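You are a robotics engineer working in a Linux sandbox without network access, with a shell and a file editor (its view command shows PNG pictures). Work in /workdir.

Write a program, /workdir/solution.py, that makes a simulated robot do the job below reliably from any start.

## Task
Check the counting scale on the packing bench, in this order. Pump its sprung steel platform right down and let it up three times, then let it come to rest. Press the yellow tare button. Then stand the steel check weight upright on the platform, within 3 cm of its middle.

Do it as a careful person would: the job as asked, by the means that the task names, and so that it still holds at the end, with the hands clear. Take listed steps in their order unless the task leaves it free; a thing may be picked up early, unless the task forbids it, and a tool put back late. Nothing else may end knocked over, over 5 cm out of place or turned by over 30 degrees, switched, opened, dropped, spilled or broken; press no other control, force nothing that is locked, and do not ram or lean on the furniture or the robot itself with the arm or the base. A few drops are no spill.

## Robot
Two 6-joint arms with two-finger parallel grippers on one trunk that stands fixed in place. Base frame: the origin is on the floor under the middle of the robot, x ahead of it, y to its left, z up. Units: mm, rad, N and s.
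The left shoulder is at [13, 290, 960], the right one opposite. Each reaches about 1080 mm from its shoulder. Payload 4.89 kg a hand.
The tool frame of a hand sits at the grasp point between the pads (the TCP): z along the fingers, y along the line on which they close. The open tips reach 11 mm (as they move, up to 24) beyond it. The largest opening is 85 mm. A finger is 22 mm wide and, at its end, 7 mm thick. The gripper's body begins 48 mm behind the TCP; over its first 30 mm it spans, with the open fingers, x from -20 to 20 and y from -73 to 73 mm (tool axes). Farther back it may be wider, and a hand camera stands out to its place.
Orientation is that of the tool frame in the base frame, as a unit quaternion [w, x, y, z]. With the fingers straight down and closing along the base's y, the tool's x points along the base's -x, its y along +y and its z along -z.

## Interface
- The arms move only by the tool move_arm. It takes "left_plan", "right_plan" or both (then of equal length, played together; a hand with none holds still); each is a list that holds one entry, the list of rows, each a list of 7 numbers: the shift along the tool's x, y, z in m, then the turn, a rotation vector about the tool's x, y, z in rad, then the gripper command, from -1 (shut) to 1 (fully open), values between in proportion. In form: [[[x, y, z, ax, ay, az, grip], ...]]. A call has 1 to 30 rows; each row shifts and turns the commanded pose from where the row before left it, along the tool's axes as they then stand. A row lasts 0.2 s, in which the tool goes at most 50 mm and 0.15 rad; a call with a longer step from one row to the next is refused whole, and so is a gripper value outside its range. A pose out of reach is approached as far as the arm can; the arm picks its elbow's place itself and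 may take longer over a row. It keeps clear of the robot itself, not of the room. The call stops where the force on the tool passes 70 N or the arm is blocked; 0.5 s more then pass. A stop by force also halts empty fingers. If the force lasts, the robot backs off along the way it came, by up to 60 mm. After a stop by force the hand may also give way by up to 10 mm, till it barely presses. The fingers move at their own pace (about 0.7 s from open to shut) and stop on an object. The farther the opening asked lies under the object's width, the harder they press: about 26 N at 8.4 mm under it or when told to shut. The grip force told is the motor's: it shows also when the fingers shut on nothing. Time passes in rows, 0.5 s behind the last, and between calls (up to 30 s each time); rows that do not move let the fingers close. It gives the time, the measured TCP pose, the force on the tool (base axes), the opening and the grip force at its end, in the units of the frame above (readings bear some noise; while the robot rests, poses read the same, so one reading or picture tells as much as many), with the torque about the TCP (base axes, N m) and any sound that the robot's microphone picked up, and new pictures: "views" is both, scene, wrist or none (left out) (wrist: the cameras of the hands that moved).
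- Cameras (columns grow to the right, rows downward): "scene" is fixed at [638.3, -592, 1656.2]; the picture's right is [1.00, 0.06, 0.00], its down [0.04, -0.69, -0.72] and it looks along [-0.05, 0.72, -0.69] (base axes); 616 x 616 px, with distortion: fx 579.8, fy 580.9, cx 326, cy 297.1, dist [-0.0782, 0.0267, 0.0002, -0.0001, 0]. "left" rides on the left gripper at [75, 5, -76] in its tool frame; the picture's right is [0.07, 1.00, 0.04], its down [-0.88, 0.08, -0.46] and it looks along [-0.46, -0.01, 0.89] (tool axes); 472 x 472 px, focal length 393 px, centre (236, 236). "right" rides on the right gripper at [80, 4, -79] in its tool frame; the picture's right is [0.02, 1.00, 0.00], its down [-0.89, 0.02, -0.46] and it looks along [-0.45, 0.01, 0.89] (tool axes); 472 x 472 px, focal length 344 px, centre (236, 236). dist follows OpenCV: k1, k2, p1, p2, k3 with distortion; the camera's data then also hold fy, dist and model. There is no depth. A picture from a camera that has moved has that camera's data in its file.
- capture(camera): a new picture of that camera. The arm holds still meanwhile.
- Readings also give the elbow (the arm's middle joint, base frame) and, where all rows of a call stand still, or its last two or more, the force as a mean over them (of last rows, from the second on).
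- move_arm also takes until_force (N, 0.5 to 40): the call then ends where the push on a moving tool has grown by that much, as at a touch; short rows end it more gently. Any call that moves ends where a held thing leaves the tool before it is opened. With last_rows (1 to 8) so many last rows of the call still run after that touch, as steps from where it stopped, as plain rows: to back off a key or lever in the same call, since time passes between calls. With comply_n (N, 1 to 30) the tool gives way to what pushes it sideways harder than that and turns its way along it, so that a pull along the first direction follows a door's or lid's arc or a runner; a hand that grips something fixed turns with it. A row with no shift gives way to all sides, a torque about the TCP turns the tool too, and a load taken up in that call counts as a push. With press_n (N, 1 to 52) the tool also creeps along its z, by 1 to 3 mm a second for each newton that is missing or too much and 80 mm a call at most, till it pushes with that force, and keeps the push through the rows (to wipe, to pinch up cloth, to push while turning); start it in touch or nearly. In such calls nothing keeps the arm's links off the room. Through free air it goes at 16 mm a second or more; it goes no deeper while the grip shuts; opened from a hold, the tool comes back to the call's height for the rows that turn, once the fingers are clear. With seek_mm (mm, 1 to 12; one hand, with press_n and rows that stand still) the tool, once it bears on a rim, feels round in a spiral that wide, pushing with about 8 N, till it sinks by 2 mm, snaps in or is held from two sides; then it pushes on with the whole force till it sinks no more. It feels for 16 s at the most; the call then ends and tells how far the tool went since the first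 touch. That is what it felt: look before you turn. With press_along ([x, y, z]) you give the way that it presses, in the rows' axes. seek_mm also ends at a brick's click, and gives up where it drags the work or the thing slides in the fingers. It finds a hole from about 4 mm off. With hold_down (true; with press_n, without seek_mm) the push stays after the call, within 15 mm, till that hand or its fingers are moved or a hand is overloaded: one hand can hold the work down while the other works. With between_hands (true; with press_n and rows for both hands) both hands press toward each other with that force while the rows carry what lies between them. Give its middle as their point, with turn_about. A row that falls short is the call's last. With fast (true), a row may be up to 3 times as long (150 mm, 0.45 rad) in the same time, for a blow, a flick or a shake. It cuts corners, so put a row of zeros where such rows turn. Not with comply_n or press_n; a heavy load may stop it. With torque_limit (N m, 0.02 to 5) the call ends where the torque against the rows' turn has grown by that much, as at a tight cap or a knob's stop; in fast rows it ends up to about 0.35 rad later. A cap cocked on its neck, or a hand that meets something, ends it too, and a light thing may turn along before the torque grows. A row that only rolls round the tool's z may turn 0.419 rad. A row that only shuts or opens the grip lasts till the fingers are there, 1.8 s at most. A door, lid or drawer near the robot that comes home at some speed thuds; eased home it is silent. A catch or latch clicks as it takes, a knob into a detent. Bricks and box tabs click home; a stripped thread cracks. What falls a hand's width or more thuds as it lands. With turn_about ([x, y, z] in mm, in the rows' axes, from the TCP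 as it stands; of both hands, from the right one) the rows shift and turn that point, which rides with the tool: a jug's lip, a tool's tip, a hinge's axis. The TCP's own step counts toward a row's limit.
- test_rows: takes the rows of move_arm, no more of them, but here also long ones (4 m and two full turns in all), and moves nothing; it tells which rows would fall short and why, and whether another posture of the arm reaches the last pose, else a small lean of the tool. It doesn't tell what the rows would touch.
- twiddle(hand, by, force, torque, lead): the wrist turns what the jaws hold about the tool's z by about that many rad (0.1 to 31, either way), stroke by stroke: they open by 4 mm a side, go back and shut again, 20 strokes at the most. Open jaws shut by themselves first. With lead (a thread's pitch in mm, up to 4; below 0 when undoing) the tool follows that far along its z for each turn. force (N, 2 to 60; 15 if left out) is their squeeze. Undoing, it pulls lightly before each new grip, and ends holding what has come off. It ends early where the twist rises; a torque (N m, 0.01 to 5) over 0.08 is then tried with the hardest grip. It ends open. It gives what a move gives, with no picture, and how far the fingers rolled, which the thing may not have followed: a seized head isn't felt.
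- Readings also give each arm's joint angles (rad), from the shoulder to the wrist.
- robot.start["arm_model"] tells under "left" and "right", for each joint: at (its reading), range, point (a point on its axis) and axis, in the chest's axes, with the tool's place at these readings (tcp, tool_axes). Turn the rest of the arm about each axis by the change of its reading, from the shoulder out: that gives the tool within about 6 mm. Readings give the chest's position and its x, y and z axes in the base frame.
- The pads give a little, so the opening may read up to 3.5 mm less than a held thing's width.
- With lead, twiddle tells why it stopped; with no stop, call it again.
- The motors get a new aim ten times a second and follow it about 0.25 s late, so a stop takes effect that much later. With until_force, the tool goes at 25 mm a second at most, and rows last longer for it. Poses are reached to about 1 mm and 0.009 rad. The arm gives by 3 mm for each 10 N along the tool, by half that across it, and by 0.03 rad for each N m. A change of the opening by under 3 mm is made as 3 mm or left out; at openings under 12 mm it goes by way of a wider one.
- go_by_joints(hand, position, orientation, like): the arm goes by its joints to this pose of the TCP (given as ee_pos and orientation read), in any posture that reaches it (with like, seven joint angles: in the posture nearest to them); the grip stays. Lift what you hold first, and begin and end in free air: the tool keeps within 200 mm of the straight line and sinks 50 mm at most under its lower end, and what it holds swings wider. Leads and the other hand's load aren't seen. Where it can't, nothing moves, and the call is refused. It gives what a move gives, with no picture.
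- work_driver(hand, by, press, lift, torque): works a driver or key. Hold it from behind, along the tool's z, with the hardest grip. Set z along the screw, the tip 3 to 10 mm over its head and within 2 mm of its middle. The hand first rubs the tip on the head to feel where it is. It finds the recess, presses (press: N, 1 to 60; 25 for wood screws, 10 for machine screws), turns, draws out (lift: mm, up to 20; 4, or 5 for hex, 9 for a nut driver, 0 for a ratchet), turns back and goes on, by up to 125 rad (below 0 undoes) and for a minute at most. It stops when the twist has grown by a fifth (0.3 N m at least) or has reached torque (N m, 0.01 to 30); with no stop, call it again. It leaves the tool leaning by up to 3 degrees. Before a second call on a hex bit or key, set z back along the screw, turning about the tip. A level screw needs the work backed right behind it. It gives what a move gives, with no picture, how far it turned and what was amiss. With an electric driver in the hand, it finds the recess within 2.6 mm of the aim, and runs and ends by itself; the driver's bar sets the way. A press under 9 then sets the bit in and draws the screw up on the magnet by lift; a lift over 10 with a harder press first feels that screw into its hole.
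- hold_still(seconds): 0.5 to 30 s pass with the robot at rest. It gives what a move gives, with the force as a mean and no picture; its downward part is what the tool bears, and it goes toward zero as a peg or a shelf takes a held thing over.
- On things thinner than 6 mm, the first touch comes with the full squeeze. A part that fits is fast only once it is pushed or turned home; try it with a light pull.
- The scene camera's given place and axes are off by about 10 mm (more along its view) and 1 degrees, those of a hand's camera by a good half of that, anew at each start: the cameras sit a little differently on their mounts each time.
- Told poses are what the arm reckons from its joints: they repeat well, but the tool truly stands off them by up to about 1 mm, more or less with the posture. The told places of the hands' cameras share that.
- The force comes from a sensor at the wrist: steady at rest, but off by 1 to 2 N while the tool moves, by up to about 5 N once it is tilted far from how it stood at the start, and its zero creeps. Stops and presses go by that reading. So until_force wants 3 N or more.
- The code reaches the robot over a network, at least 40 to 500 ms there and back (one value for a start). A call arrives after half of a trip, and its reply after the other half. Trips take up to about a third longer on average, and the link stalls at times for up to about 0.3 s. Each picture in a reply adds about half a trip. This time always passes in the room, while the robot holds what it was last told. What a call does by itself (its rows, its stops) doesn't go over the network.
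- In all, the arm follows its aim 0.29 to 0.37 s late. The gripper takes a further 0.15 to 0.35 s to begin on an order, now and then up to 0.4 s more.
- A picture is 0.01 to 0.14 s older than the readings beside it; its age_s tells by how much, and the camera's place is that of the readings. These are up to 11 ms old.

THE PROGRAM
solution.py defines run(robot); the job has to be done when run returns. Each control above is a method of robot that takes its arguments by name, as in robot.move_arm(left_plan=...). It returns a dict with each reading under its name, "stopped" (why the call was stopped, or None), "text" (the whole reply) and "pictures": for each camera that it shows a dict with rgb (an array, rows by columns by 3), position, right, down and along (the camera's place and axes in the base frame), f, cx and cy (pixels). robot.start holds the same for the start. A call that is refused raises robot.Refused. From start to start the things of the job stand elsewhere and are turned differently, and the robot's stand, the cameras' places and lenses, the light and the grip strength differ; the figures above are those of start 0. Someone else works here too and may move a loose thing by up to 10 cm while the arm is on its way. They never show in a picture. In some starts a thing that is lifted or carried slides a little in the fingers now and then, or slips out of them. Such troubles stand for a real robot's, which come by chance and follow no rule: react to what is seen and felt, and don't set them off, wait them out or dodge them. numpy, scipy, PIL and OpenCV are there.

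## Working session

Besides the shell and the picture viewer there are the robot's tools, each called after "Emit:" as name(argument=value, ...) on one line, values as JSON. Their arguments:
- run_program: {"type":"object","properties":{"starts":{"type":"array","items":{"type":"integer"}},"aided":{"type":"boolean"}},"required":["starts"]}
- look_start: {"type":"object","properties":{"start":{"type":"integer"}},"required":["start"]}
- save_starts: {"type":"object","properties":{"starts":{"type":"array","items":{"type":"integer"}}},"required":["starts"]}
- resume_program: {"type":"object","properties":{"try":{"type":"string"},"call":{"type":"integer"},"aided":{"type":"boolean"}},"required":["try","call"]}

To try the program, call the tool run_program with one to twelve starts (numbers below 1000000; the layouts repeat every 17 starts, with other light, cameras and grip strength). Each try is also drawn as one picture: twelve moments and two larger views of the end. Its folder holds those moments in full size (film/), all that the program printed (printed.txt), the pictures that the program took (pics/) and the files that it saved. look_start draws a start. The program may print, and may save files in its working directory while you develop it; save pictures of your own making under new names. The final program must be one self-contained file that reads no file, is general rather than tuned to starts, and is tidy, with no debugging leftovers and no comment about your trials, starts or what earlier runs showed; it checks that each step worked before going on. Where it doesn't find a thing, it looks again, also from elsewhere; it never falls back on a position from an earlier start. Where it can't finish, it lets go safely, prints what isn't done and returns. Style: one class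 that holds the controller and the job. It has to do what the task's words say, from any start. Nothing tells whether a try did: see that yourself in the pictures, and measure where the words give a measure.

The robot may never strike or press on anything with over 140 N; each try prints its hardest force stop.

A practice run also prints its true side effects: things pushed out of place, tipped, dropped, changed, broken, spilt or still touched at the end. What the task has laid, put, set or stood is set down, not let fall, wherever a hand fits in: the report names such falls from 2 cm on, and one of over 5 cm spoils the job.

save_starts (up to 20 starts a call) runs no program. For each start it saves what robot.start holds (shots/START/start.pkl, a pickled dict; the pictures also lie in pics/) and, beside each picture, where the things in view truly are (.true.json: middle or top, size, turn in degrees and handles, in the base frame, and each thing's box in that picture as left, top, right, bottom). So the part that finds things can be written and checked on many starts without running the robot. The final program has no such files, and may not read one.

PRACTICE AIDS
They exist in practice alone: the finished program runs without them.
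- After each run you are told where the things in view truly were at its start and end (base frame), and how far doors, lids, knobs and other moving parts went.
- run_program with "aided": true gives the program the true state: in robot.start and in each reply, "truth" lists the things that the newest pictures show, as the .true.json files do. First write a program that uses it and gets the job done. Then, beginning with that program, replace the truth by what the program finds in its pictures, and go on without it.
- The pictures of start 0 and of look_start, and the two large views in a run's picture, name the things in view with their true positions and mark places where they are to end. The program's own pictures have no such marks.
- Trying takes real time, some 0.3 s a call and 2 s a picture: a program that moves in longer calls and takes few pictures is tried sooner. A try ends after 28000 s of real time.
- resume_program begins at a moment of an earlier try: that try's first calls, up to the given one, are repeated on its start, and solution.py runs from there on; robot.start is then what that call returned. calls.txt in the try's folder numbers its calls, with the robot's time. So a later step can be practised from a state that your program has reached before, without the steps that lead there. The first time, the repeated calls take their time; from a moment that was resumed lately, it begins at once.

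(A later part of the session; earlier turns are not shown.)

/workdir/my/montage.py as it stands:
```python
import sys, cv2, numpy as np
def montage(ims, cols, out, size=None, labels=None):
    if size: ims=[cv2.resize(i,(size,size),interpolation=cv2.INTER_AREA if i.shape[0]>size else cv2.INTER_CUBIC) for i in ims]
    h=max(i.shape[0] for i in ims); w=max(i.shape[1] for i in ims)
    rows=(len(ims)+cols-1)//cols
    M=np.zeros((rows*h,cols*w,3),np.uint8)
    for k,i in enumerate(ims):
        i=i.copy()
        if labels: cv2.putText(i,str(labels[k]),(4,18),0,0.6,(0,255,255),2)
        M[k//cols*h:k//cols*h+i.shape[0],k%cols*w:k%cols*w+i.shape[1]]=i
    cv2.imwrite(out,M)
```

View /workdir/my/m0.png

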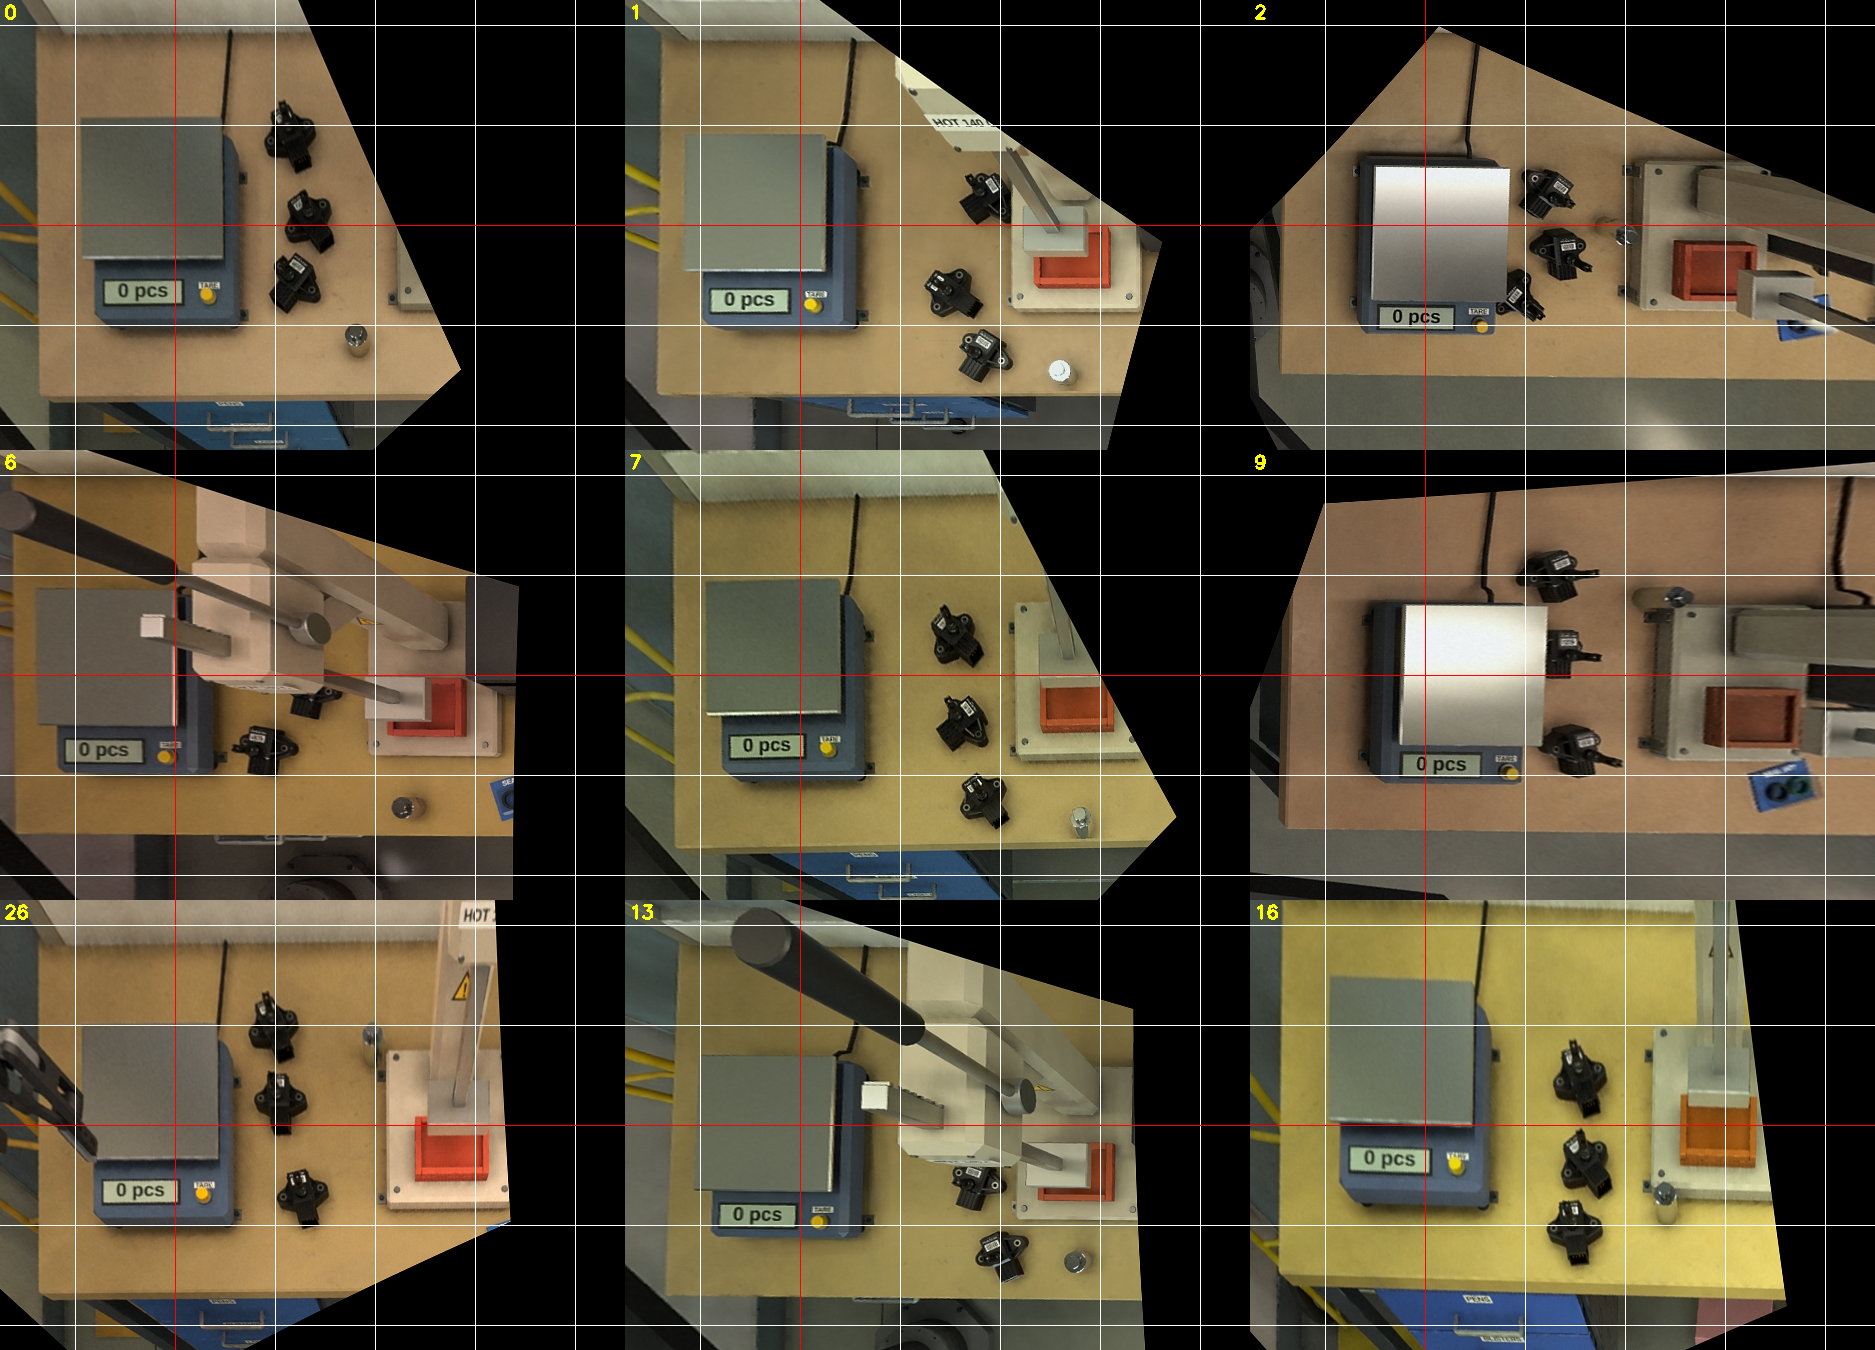

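```bash
cd /workdir; cat > solution.py <<'E'
import numpy as np, pickle
from scipy.spatial.transform import Rotation as Rot
DOWN=np.diag([-1.,1,-1]); UP=np.array([0,0,1.])
def attitude(az,tilt,roll):
    return Rot.from_euler('ZY',[az,-tilt]).as_matrix()@DOWN@Rot.from_euler('z',roll).as_matrix()
class J:
    def __init__(s,robot):
        s.r=robot; s.st=robot.start; s.grip={'left':1.,'right':1.}
        s.att={'left':np.zeros(3),'right':np.zeros(3)}
    def pose(s,h):
        w,x,y,z=s.st[h+'_orientation']
        return np.array(s.st[h+'_ee_pos']),Rot.from_quat([x,y,z,w]).as_matrix()
    def send(s,h,rows,**k):
        for i in range(0,len(rows),30):
            s.st=s.r.move_arm(**{h+'_plan':[rows[i:i+30]]},**k)
            if s.st['stopped']: print('stopped',s.st['stopped']); break
    def go(s,h,p,att=None,step=35,**k):
        p0,R0=s.pose(h); a0=s.att[h]; a1=a0 if att is None else np.array(att,float)
        n=int(max(1,np.ceil(np.linalg.norm(p-p0)/step),np.ceil(np.abs(a1-a0).sum()/0.13)))
        rows=[];pp,Rp=p0,R0
        for i in range(1,n+1):
            pi=p0+(p-p0)*i/n; Ri=attitude(*(a0+(a1-a0)*i/n))
            rows.append([*map(float,Rp.T@(pi-pp)/1000),*map(float,Rot.from_matrix(Rp.T@Ri).as_rotvec()),s.grip[h]]); pp,Rp=pi,Ri
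        s.att[h]=a1; s.send(h,rows,**k)
        print('go',np.round(p),'err',(s.pose(h)[0]-p).round(1),'rot',Rot.from_matrix(s.pose(h)[1].T@attitude(*a1)).magnitude().round(3),'q',s.st[h+'_joint angles'],'F',s.st[h+'_wrist_force'],'t',s.st['time'])
    def shift(s,h,d,n=1,still=0,**k):
        R=s.pose(h)[1]
        s.send(h,[[*map(float,R.T@np.array(d)/1000/n),0,0,0,s.grip[h]]]*n+[[0,0,0,0,0,0,s.grip[h]]]*still,**k)
    def fingers(s,h,g):
        s.grip[h]=g; s.send(h,[[0,0,0,0,0,0,g]])
    def tr(s,name):
        for t in s.st.get('truth',[]):
            if name in t['name']: return t
def run(robot):
    j=J(robot); h='right'
    print(robot.start['truth'])
    pan=np.array(j.tr('pan')['top']); btn=np.array(j.tr('tare')['handles'][0]); w=np.array(j.tr('weight')['centre'])
    base=np.array([60,-420.])
    def az(p):
        d=p[:2]-base; return np.arctan2(d[1],d[0])-np.arcsin(133/np.linalg.norm(d))
    def u(a): return np.array([np.cos(a),np.sin(a),0])
    j.go('left',np.array([300,300,1330.]))
    a=az(pan)
    j.go(h,pan-290*u(a)+[0,0,230],[a,0.3,0]); robot.capture(camera=h)
    print(robot.test_rows(right_plan=[[[0,0,0.5,0,0,0,1]]]))
    j.go(h,pan-200*u(a)+[0,0,230],[a-0.3,0.6,-np.pi/2]); robot.capture(camera=h)
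    j.go(h,pan-170*u(a)+[0,0,200],[a+0.3,0.8,-np.pi]); robot.capture(camera=h); robot.capture(camera='scene')
    j.fingers(h,-1.)
    j.go(h,pan+[0,0,45],[a+0.3,0.5,-np.pi]); robot.capture(camera='scene')
    for i in range(26):
        j.shift(h,[0,0,-2],still=2); print(i,round(j.pose(h)[0][2]-pan[2],1),j.st[h+'_wrist_force'],j.st[h+'_ee_pos'])
        if abs(j.st[h+'_wrist_force'][2])>50: break
    r=robot.capture(camera='scene'); print(r['truth']); print(r['text'])
    j.shift(h,[0,0,50],n=3); print(j.st['text'])
    for i in range(3):
        r=robot.capture(camera='scene'); print(r['time'],r['truth'][0])
    a=az(btn)
    j.go(h,btn+[0,0,70],[a+0.3,0.0,-np.pi]); robot.capture(camera=h)
    j.go(h,btn+[0,0,32])
    for i in range(26):
        j.shift(h,[0,0,-1],still=2); print(i,round(j.pose(h)[0][2]-btn[2],1),j.st[h+'_wrist_force'],[l for l in j.st['text'].split('\n') if 'sound' in l])
        if abs(j.st[h+'_wrist_force'][2])>25: break
    r=robot.capture(camera='scene'); print(r['truth'])
    j.shift(h,[0,0,100],n=4)
    j.fingers(h,1.)
    a=az(w)
    j.go(h,w+[0,0,200],[a+0.3,0.78,-np.pi]); robot.capture(camera=h)
    j.go(h,w+[0,0,100]); r=robot.capture(camera=h); print(r['truth'])
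    w=np.array([t for t in r['truth'] if 'weight' in t['name']][0]['centre'])
    j.go(h,w+[0,0,60]); robot.capture(camera=h)
    j.go(h,w+[0,0,2],step=10,until_force=8); robot.capture(camera=h); robot.capture(camera='scene')
    j.fingers(h,-1.); print(j.st['text'])
    j.go(h,w+[0,0,110],step=20); print(robot.hold_still(seconds=0.5)['text']); robot.capture(camera=h)
    j.go(h,pan+[0,0,60],[az(pan)+0.3,0.78,-np.pi],step=25); robot.capture(camera=h); robot.capture(camera='scene')
    j.go(h,pan+[0,0,34],step=10)
    for i in range(20):
        j.shift(h,[0,0,-1],still=2); print(i,round(j.pose(h)[0][2]-pan[2],1),j.st[h+'_wrist_force'])
        if j.st[h+'_wrist_force'][2]>1: break
    j.fingers(h,1.)
    j.shift(h,[0,0,120],n=5); r=robot.capture(camera=h); print(r['truth'])
E
```

```text
(no output)
```

Emit:
run_program(starts=[0], aided=true)

```text
start 0: the program crashed; ended at 2 s after 1 calls; force stops 0; side effects: none; picture: runs/004_start0/film.png
truly, at the start (base frame, mm): counting scale platform middle [736.0, 252.0, 956.0], slid to 0.0 (shut -2.0, open 14.0); counting scale tare button middle [690.0, 56.0, 942.0], slid to -0.0 (shut 0.0, open 5.0); five hundred gram check weight middle [857.0, -161.0, 906.0], turned 136.0 degrees; counting scale pan top [736.0, 252.0, 960.0], turned -40.0 degrees
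truly, at the end (base frame, mm): counting scale platform middle [736.0, 252.0, 956.0], slid to 0.0 (shut -2.0, open 14.0); counting scale tare button middle [690.0, 56.0, 942.0], slid to -0.0 (shut 0.0, open 5.0); five hundred gram check weight middle [857.0, -161.0, 906.0], turned 136.0 degrees; counting scale pan top [736.0, 252.0, 960.0], turned -40.0 degrees
truly, parts that move: counting scale platform slides from -2 (shut) to 14 (open) mm: 0 at the start, 0 to 0 on the way, 0 at the end; counting scale tare button slides from 0 (shut) to 5 (open) mm: -0 at the start, -0 to -0 on the way, -0 at the end
[{'name': 'counting scale platform', 'centre': [736.0, 252.0, 956.0], 'moves': 'slides', 'axis': [0.0, 0.0, -1.0], 'now': 0.0, 'shut_open': [-2.0, 14.0]}, {'name': 'counting scale tare button', 'centre': [690.0, 56.0, 942.0], 'handles': [[690.0, 56.0, 947.0]], 'moves': 'slides', 'axis': [0.0, 0.0, -1.0], 'now': -0.0, 'shut_open': [0.0, 5.0]}, {'name': 'five hundred gram check weight', 'centre': [857.0, -161.0, 906.0], 'size': [42.0, 42.0, 53.0], 'yaw': 136.0, 'tilt': 0, 'foot_top_z': [880.0, 933.0]}, {'name': 'counting scale pan', 'top': [736.0, 252.0, 960.0], 'size': [240.0, 240.0], 'yaw': -40.0}]
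Traceback (most recent call last):
  File "solution.py", line 42, in run
    j.go('left',np.array([300,300,1330.]))
    ~~~~^^^^^^^^^^^^^^^^^^^^^^^^^^^^^^^^^^
  File "solution.py", line 25, in go
    print('go',np.round(p),'err',(s.pose(h)[0]-p).round(1),'rot',Rot.from_matrix(s.pose(h)[1].T@attitude(*a1)).magnitude().round(3),'q',s.st[h+'_joint angles'],'F',s.st[h+'_wrist_force'],'t',s.st['time'])
                                                                 ^^^^^^^^^^^^^^^^^^^^^^^^^^^^^^^^^^^^^^^^^^^^^^^^^^^^^^^^^^^^^^^
AttributeError: 'float' object has no attribute 'round'
```

```bash
cd /workdir; sed -i "s/Rot.from_matrix(s.pose(h)\[1\].T@attitude(\*a1)).magnitude().round(3)/round(Rot.from_matrix(s.pose(h)[1].T@attitude(*a1)).magnitude(),3)/" solution.py; sed -i "/print(robot.start\['truth'\])/d" solution.py
```

```text
(no output)
```

Emit:
run_program(starts=[0], aided=true)

```text
start 0: the program crashed; ended at 15 s after 11 calls; force stops 0; side effects: none; picture: runs/005_start0/film.png
truly, at the start (base frame, mm): counting scale platform middle [736.0, 252.0, 956.0], slid to 0.0 (shut -2.0, open 14.0); counting scale tare button middle [690.0, 56.0, 942.0], slid to -0.0 (shut 0.0, open 5.0); five hundred gram check weight middle [857.0, -161.0, 906.0], turned 136.0 degrees; counting scale pan top [736.0, 252.0, 960.0], turned -40.0 degrees
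truly, at the end (base frame, mm): counting scale platform middle [736.0, 252.0, 956.0], slid to 0.0 (shut -2.0, open 14.0); counting scale tare button middle [690.0, 56.0, 942.0], slid to -0.0 (shut 0.0, open 5.0); five hundred gram check weight middle [857.0, -161.0, 906.0], turned 136.0 degrees; counting scale pan top [736.0, 252.0, 960.0], turned -40.0 degrees; finished sensor middle [834.0, 8.0, 917.0], turned -78.0 degrees; pens drawer middle [716.0, 118.0, 752.0], slid to 0.0 (shut 0.0, open 408.0); finished sensor middle [938.0, 74.0, 917.0], turned -3.0 degrees
truly, parts that move: counting scale platform slides from -2 (shut) to 14 (open) mm: 0 at the start, 0 to 0 on the way, 0 at the end; counting scale tare button slides from 0 (shut) to 5 (open) mm: -0 at the start, -0 to -0 on the way, -0 at the end; pens drawer slides from 0 (shut) to 408 (open) mm: 0 at the start, 0 to 0 on the way, 0 at the end
go [ 300.  300. 1330.] err [-0.1 -0.7 -0.1] rot 0.004 q [-0.061, -0.452, 0.0, 1.396, 0.944, 1.567, -0.061] F [-0.1, -0.5, -0.1] t 1.7
go [ 504.   78. 1190.] err [ 0.1 -0.2  0. ] rot 0.002 q [0.641, 0.225, 0.0, 1.3, 1.824, 1.571, -0.002] F [0.1, -0.4, 0.1] t 4.0
{'stopped': None, 'text': 'every row is in reach', 'every row is in reach': '', 'truth': [{'name': 'counting scale platform', 'centre': [736.0, 252.0, 956.0], 'moves': 'slides', 'axis': [0.0, 0.0, -1.0], 'now': 0.0, 'shut_open': [-2.0, 14.0]}, {'name': 'counting scale tare button', 'centre': [690.0, 56.0, 942.0], 'handles': [[690.0, 56.0, 947.0]], 'moves': 'slides', 'axis': [0.0, 0.0, -1.0], 'now': -0.0, 'shut_open': [0.0, 5.0]}, {'name': 'five hundred gram check weight', 'centre': [857.0, -161.0, 906.0], 'size': [42.0, 42.0, 53.0], 'yaw': 136.0, 'tilt': 0, 'foot_top_z': [880.0, 933.0]}, {'name': 'counting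 scale pan', 'top': [736.0, 252.0, 960.0], 'size': [240.0, 240.0], 'yaw': -40.0}], 'pictures': {}}
go [ 576.  132. 1190.] err [ 0.1 -0.2  0. ] rot 0.005 q [0.705, 0.354, 0.0, 1.276, 2.199, 1.772, -1.262] F [0.6, -0.8, 0.1] t 8.4
go [ 600.  150. 1160.] err [-4.9 -0.9  5.4] rot 0.35 q [0.59, 0.344, 0.0, 1.457, 2.555, 1.401, -3.056] F [2.0, -0.8, -0.4] t 12.6
Traceback (most recent call last):
  File "solution.py", line 48, in run
    j.go(h,pan+[0,0,45],[a+0.3,0.5,-np.pi]); robot.capture(camera='scene')
    ~~~~^^^^^^^^^^^^^^^^^^^^^^^^^^^^^^^^^^^
  File "solution.py", line 24, in go
    s.att[h]=a1; s.send(h,rows,**k)
                 ~~~~~~^^^^^^^^^^^^
  File "solution.py", line 15, in send
    s.st=s.r.move_arm(**{h+'_plan':[rows[i:i+30]]},**k)
         ~~~~~~~~~~~~^^^^^^^^^^^^^^^^^^^^^^^^^^^^^^^^^^
Refused: row 1 steps farther than a row can; nothing moved
```

```bash
cd /workdir; sed -i "s/-np.pi/np.pi/g; s/\[a-0.3,0.6,np.pi\/2\]/[a,0.6,np.pi\/2]/; /test_rows/d" solution.py; sed -i "s/r=robot.capture(camera='scene'); print(r\['truth'\]); print(r\['text'\])/r=robot.capture(camera='scene'); print(r['truth'][0]); print(list(r))/; s/print(r\['truth'\])/print(r['truth'][:3])/g" solution.py
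```

```text
(no output)
```

Emit:
run_program(starts=[0], aided=true)

```text
start 0: the program crashed; ended at 53 s after 40 calls; force stops 0; side effects: none; picture: runs/006_start0/film.png
truly, at the start (base frame, mm): counting scale platform middle [736.0, 252.0, 956.0], slid to 0.0 (shut -2.0, open 14.0); counting scale tare button middle [690.0, 56.0, 942.0], slid to -0.0 (shut 0.0, open 5.0); five hundred gram check weight middle [857.0, -161.0, 906.0], turned 136.0 degrees; counting scale pan top [736.0, 252.0, 960.0], turned -40.0 degrees
truly, at the end (base frame, mm): counting scale platform middle [736.0, 252.0, 956.0], slid to 0.0 (shut -2.0, open 14.0); counting scale tare button middle [690.0, 56.0, 942.0], slid to -0.0 (shut 0.0, open 5.0); five hundred gram check weight middle [857.0, -161.0, 906.0], turned 136.0 degrees; counting scale pan top [736.0, 252.0, 960.0], turned -40.0 degrees; pens drawer middle [716.0, 118.0, 752.0], slid to 0.0 (shut 0.0, open 408.0); finished sensor middle [834.0, 8.0, 917.0], turned -78.0 degrees; finished sensor middle [938.0, 74.0, 917.0], turned -3.0 degrees; finished sensor middle [1012.0, 221.0, 917.0], turned -16.0 degrees; blisters drawer middle [716.0, 118.0, 636.0], slid to 0.0 (shut 0.0, open 408.0)
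truly, parts that move: counting scale platform slides from -2 (shut) to 14 (open) mm: 0 at the start, 0 to 12.2 on the way, 0 at the end; counting scale tare button slides from 0 (shut) to 5 (open) mm: -0 at the start, -0 to -0 on the way, -0 at the end; pens drawer slides from 0 (shut) to 408 (open) mm: 0 at the start, 0 to 0 on the way, 0 at the end; blisters drawer slides from 0 (shut) to 408 (open) mm: 0 at the start, 0 to 0 on the way, 0 at the end
999.7]
3 37.6 [1.1, -0.8, -0.2] [735.7, 252.6, 997.6]
4 35.6 [1.0, -0.8, 0.0] [735.9, 252.6, 995.6]
5 33.6 [0.8, 0.0, 0.3] [735.7, 252.5, 993.6]
6 31.5 [0.8, -0.6, -0.4] [735.7, 252.7, 991.5]
7 29.5 [1.2, -0.5, 0.3] [735.9, 252.7, 989.5]
8 26.9 [1.2, -0.6, -0.3] [735.6, 252.5, 986.9]
9 25.4 [1.2, -0.2, 1.7] [735.7, 252.6, 985.4]
10 24.8 [1.5, -0.5, 2.8] [735.7, 252.5, 984.8]
11 23.7 [1.2, -0.1, 6.0] [735.5, 252.8, 983.7]
12 23.0 [1.4, 0.3, 7.7] [735.6, 252.4, 983.0]
13 22.2 [1.7, 0.1, 9.6] [735.5, 252.4, 982.2]
14 21.5 [2.1, 0.2, 11.2] [735.5, 252.4, 981.5]
15 20.8 [1.4, 0.1, 12.6] [735.6, 252.3, 980.8]
16 20.0 [0.9, 0.1, 14.6] [735.5, 252.6, 980.0]
17 19.3 [1.3, -0.3, 16.1] [735.6, 252.2, 979.3]
18 18.8 [0.6, 0.2, 17.7] [735.6, 252.5, 978.8]
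19 18.1 [0.5, -0.2, 20.0] [735.4, 252.5, 978.1]
20 17.2 [1.6, 2.6, 22.0] [735.4, 252.2, 977.2]
21 16.8 [1.3, -0.2, 23.8] [735.2, 252.4, 976.8]
22 15.6 [2.0, 2.6, 25.1] [735.2, 252.4, 975.6]
23 15.0 [1.3, 2.3, 27.1] [735.4, 252.2, 975.0]
24 14.3 [1.1, 2.0, 29.2] [735.2, 252.3, 974.3]
25 13.6 [0.6, 2.1, 30.4] [735.3, 252.2, 973.6]
{'name': 'counting scale platform', 'centre': [736.0, 252.0, 944.0], 'moves': 'slides', 'axis': [0.0, 0.0, -1.0], 'now': 12.1, 'shut_open': [-2.0, 14.0]}
['stopped', 'text', 'taken', 'truth', 'pictures']
time: 52.4
left_ee_pos: [300.1, 299.2, 1329.8]
left_orientation: [-0.001, 0.0, 1.0, -0.001]
left_wrist_force: [0.0, -0.2, -0.3]
left_ft_torque: [0.02, 0.01, 0.0]
left_finger_gap: 85.0
left_grasp_force: 0.1
left_joint angles: [-0.058, -0.45, 0.0, 1.396, 0.944, 1.569, -0.058]
left_elbow: [-124.0, 402.0, 1343.0]
right_ee_pos: [736.2, 252.5, 1003.0]
right_orientation: [-0.114, 0.862, 0.442, 0.22]
right_wrist_force: [0.8, -0.1, -0.7]
right_ft_torque: [0.07, 0.04, 0.06]
right_finger_gap: 0.0
right_grasp_force: 21.4
right_joint angles: [0.599, 0.963, 0.0, 0.693, 2.131, 1.403, 2.834]
right_elbow: [344.1, -218.0, 1202.9]
right joints allow a turn about the tool's z of: [0.175, -5.76]
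chest position: [-0.0, -0.0, 960.0]
chest axes: [[1.0, 0.0, 0.0], [0.0, 1.0, 0.0], [0.0, 0.0, 1.0]]
Traceback (most recent call last):
  File "solution.py", line 54, in run
    r=robot.capture(camera='scene'); print(r['time'],r['truth'][0])
                                           ~^^^^^^^^
KeyError: 'time'
```

```bash
cd /workdir; python3 - <<'E'
s=open('solution.py').read()
s=s.replace("j.go(h,pan+[0,0,45],[a+0.3,0.5,np.pi]); robot.capture(camera='scene')\n    for i in range(26):\n        j.shift(h,[0,0,-2],still=2); print(i,round(j.pose(h)[0][2]-pan[2],1),j.st[h+'_wrist_force'],j.st[h+'_ee_pos'])",
"j.go(h,pan+[0,0,45],[a+0.3,0.5,np.pi]); robot.capture(camera='scene')\n    j.shift(h,[0,0,-30],n=10,until_force=3); print(j.st['text'][:20],j.st['stopped'],j.st[h+'_ee_pos'],j.st[h+'_wrist_force']); j.shift(h,[0,0,-28],n=4)\n    for i in range(26):\n        j.shift(h,[0,0,-3],still=2); print(i,round(j.pose(h)[0][2]-pan[2],1),j.st[h+'_wrist_force'])")
s=s.replace("j.shift(h,[0,0,50],n=3); print(j.st['text'])","j.shift(h,[0,0,75],n=5); print(j.st['time'],j.st[h+'_ee_pos'])").replace("print(r['time'],r['truth'][0])","print(r['taken'],r['truth'][0]['now'])").replace("; print(list(r))","")
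s=s.replace("j.fingers(h,-1.); print(j.st['text'])","j.fingers(h,-1.); print({k:v for k,v in j.st.items() if k.startswith('right')})").replace("print(robot.hold_still(seconds=0.5)['text'])","print({k:v for k,v in robot.hold_still(seconds=0.5).items() if k.startswith('right')})").replace("print(r['truth'][:3])","print([(t['centre'],t.get('now')) for t in r['truth'] if 'centre' in t and ('scale' in t['name'] or 'weight' in t['name'])])")
s=s.replace("j.go(h,btn+[0,0,32])","j.go(h,btn+[0,0,28])").replace("        print('go'","        if 0: print('go'")
open('solution.py','w').write(s)
E
```

```text
(no output)
```

Emit:
run_program(starts=[0], aided=true)

```text
start 0: the program ran to its end; ended at 109 s after 85 calls; force stops 0; side effects: none; picture: runs/007_start0/film.png
truly, at the start (base frame, mm): counting scale platform middle [736.0, 252.0, 956.0], slid to 0.0 (shut -2.0, open 14.0); counting scale tare button middle [690.0, 56.0, 942.0], slid to -0.0 (shut 0.0, open 5.0); five hundred gram check weight middle [857.0, -161.0, 906.0], turned 136.0 degrees; counting scale pan top [736.0, 252.0, 960.0], turned -40.0 degrees
truly, at the end (base frame, mm): counting scale platform middle [736.0, 252.0, 954.0], slid to 2.0 (shut -2.0, open 14.0); counting scale tare button middle [690.0, 56.0, 942.0], slid to -0.0 (shut 0.0, open 5.0); five hundred gram check weight middle [736.0, 252.0, 984.0], turned 164.0 degrees; counting scale pan top [736.0, 252.0, 958.0], turned -40.0 degrees; finished sensor middle [834.0, 8.0, 917.0], turned -78.0 degrees; finished sensor middle [938.0, 74.0, 917.0], turned -3.0 degrees; finished sensor middle [1012.0, 221.0, 917.0], turned -16.0 degrees; pens drawer middle [716.0, 118.0, 752.0], slid to 0.0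 (shut 0.0, open 408.0)
truly, parts that move: counting scale platform slides from -2 (shut) to 14 (open) mm: 0 at the start, 0 to 14 on the way, 2 at the end; counting scale tare button slides from 0 (shut) to 5 (open) mm: -0 at the start, -0 to 5 on the way, -0 at the end; pens drawer slides from 0 (shut) to 408 (open) mm: 0 at the start, 0 to 0 on the way, 0 at the end; blisters drawer slides from 0 (shut) to 408 (open) mm: 0 at the start, 0 to 0 on the way, 0 at the end; blister sealer ram slides from 0 (shut) to 55 (open) mm: 0 at the start, 0 to 0 on the way, 0 at the end
es on the row's line, as far along as the tool got [736.4, 252.7, 985.3] [1.5, -0.1, 2.2]
0 13.8 [0.8, -0.5, 30.1]
1 12.6 [0.3, -1.0, 33.1]
2 11.7 [-0.2, -0.8, 36.0]
3 11.7 [-0.6, -1.0, 40.2]
4 11.6 [-0.2, -1.0, 44.7]
5 11.6 [-0.8, -1.1, 48.7]
6 11.6 [-0.9, -1.3, 53.4]
{'name': 'counting scale platform', 'centre': [736.0, 252.0, 942.0], 'moves': 'slides', 'axis': [0.0, 0.0, -1.0], 'now': 14.0, 'shut_open': [-2.0, 14.0]}
31.6 [737.1, 253.6, 1010.8]
 0.0
 0.0
 0.0
0 26.8 [0.3, -0.1, 0.5] []
1 25.7 [0.0, -0.3, 0.6] []
2 24.5 [0.1, -0.6, 0.6] []
3 23.8 [0.0, -0.6, 0.7] []
4 23.1 [-0.2, -0.4, 1.5] []
5 22.3 [0.1, -0.3, 2.0] []
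6 21.1 [-0.1, -0.2, 2.5] []
7 20.8 [-0.1, -0.2, 2.7] []
8 19.8 [-0.1, -0.4, 2.9] []
9 19.1 [0.1, -0.2, 3.6] []
10 18.7 [-0.3, -0.3, 4.1] []
11 18.6 [-0.5, -0.7, 6.4] []
12 18.6 [-1.0, -0.7, 8.3] []
13 18.6 [-1.4, -1.1, 10.3] []
14 18.6 [-1.3, -1.2, 12.2] []
15 18.6 [-2.0, -1.7, 14.1] []
16 18.5 [-2.0, -1.5, 15.7] []
17 18.5 [-2.2, -2.1, 17.8] []
18 18.5 [-2.7, -2.5, 19.6] []
19 18.5 [-2.9, -2.3, 21.3] []
20 18.4 [-3.5, -2.3, 22.9] []
21 18.4 [-3.4, -2.9, 25.0] []
22 18.4 [-3.8, -2.9, 26.9] []
[([736.0, 252.0, 956.0], 0.0), ([690.0, 56.0, 937.0], 5.0), ([857.0, -161.0, 906.0], None)]
[([736.0, 252.0, 956.0], 0.0), ([690.0, 56.0, 942.0], -0.0), ([857.0, -161.0, 906.0], None)]
{'right_ee_pos': [856.9, -161.2, 907.5], 'right_orientation': [-0.084, 0.901, 0.207, 0.371], 'right_wrist_force': [0.5, -0.3, 0.7], 'right_mean force': [0.98, -0.23, 0.28], 'right_ft_torque': [0.1, -0.03, 0.11], 'right_finger_gap': 41.3, 'right_grasp_force': 25.8, 'right_joint angles': [0.079, 0.749, 0.0, 1.548, 3.04, 1.312, 2.869], 'right_elbow': [347.7, -390.1, 1272.0], "right joints allow a turn about the tool's z of": [0.175, -5.934]}
{'right_ee_pos': [857.6, -161.5, 1015.5], 'right_orientation': [-0.088, 0.901, 0.205, 0.371], 'right_wrist_force': [1.4, -0.3, -5.0], 'right_mean force': [1.3, -0.07, -5.29], 'right_ft_torque': [0.05, -0.01, 0.11], 'right_finger_gap': 41.3, 'right_grasp_force': 26.0, 'right_joint angles': [0.075, 0.6, 0.0, 1.477, 2.822, 1.304, 2.873], 'right_elbow': [298.9, -394.9, 1310.0]}
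0 34.2 [1.4, -0.5, -5.3]
1 31.9 [1.9, -0.8, -4.9]
2 31.6 [1.2, -0.8, -4.9]
3 30.1 [1.3, -0.6, -4.9]
4 28.9 [1.6, -0.8, -5.3]
5 28.7 [1.5, -0.4, -5.5]
6 27.7 [1.9, -0.3, -4.4]
7 26.7 [1.7, -0.5, -2.7]
8 26.4 [1.5, -0.6, -1.9]
9 25.8 [1.5, -0.9, -0.1]
10 25.3 [2.0, -0.4, 1.3]
[([736.0, 252.0, 954.0], 2.0), ([690.0, 56.0, 942.0], -0.0), ([736.0, 252.0, 984.0], None)]
```

View /workdir/runs/007_start0/film.png

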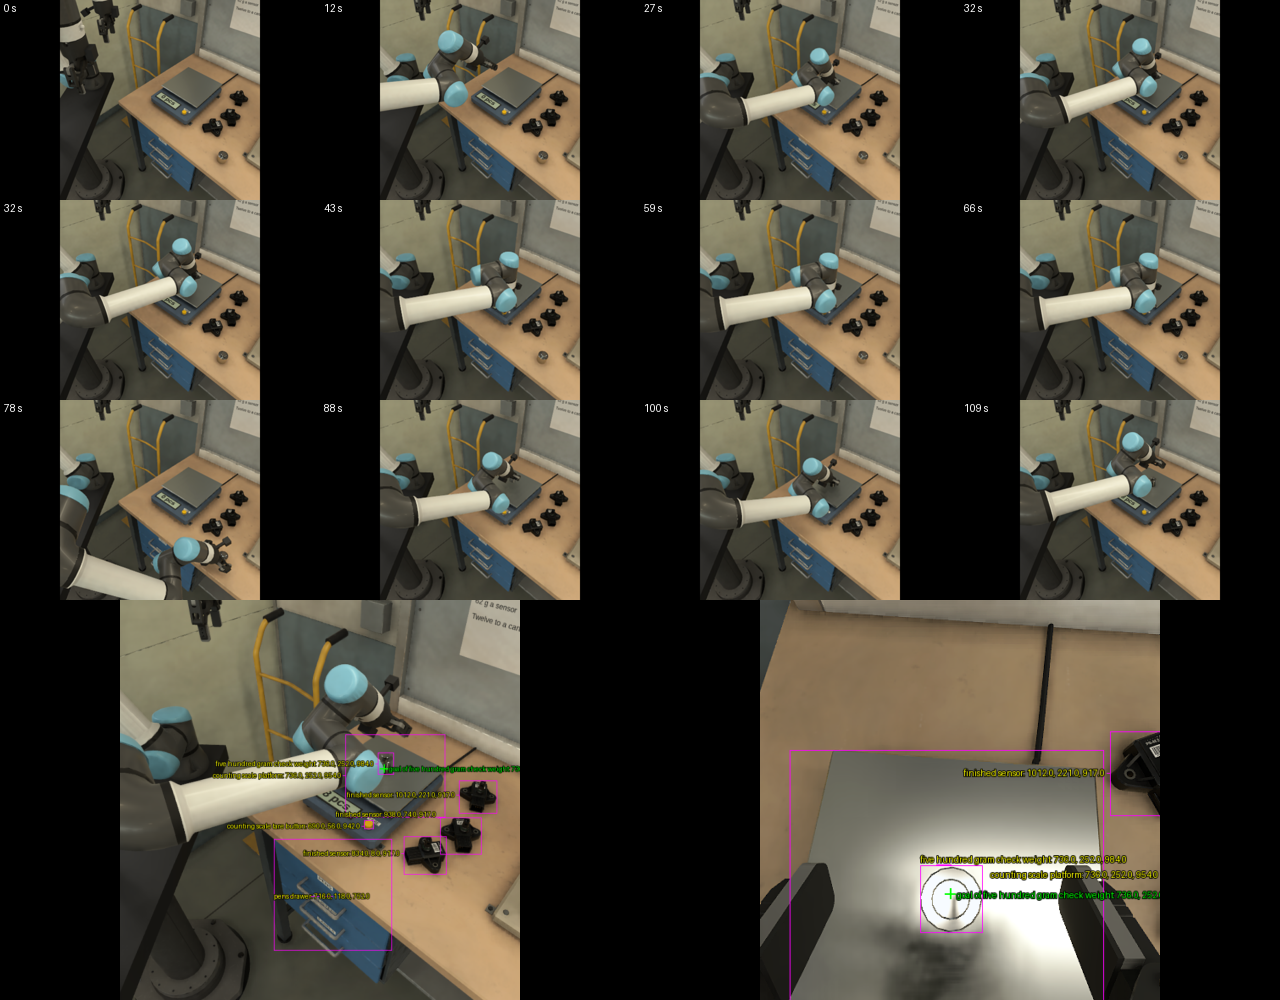

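```bash
cd /workdir; ls runs/007_start0 runs/007_start0/pics | tr '\n' ' '; head -12 runs/007_start0/printed.txt | cut -c1-400; python3 - <<'E'
import sys,glob; sys.path.insert(0,'/workdir/my')
from montage import *
f=sorted(glob.glob('/workdir/runs/007_start0/pics/*right.png'))[1:]
montage([cv2.imread(x) for x in f],4,'/workdir/my/m0.png',labels=[x[-13:-10] for x in f])
E
```

```text
runs/007_start0: calls.txt film film.png pics printed.txt solution.py  runs/007_start0/pics: 000_left.json 000_left.png 000_right.json 000_right.png 000_scene.json 000_scene.png 003_right.json 003_right.png 006_right.json 006_right.png 008_right.json 008_right.png 009_scene.json 009_scene.png 012_scene.json 012_scene.png 024_scene.json 024_scene.png 026_scene.json 026_scene.png 027_scene.json 027_scene.png 028_scene.json 028_scene.png 030_right.json 030_right.png 061_scene.json 061_scene.png 066_right.json 066_right.png 068_right.json 068_right.png 070_right.json 070_right.png 073_right.json 073_right.png 074_scene.json 074_scene.png 078_right.json 078_right.png 081_right.json 081_right.png 082_scene.json 082_scene.png 100_right.json 100_right.png stopped stopped in row 10 (right hand): the force on the tool changed by as much as was asked; the commanded pose now lies on the row's line, as far along as the tool got
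time: 19.0
left_ee_p stopped in row 10 (right hand): the force on the tool changed by as much as was asked; the commanded pose now lies on the row's line, as far along as the tool got [736.4, 252.7, 985.3] [1.5, -0.1, 2.2]
0 13.8 [0.8, -0.5, 30.1]
1 12.6 [0.3, -1.0, 33.1]
2 11.7 [-0.2, -0.8, 36.0]
3 11.7 [-0.6, -1.0, 40.2]
4 11.6 [-0.2, -1.0, 44.7]
5 11.6 [-0.8, -1.1, 48.7]
6 11.6 [-0.9, -1.3, 53.4]
{'name': 'counting scale platform', 'centre': [736.0, 252.0, 942.0], 'moves': 'slides', 'axis': [0.0, 0.0, -1.0], 'now': 14.0, 'shut_open': [-2.0, 14.0]}
31.6 [737.1, 253.6, 1010.8]
```

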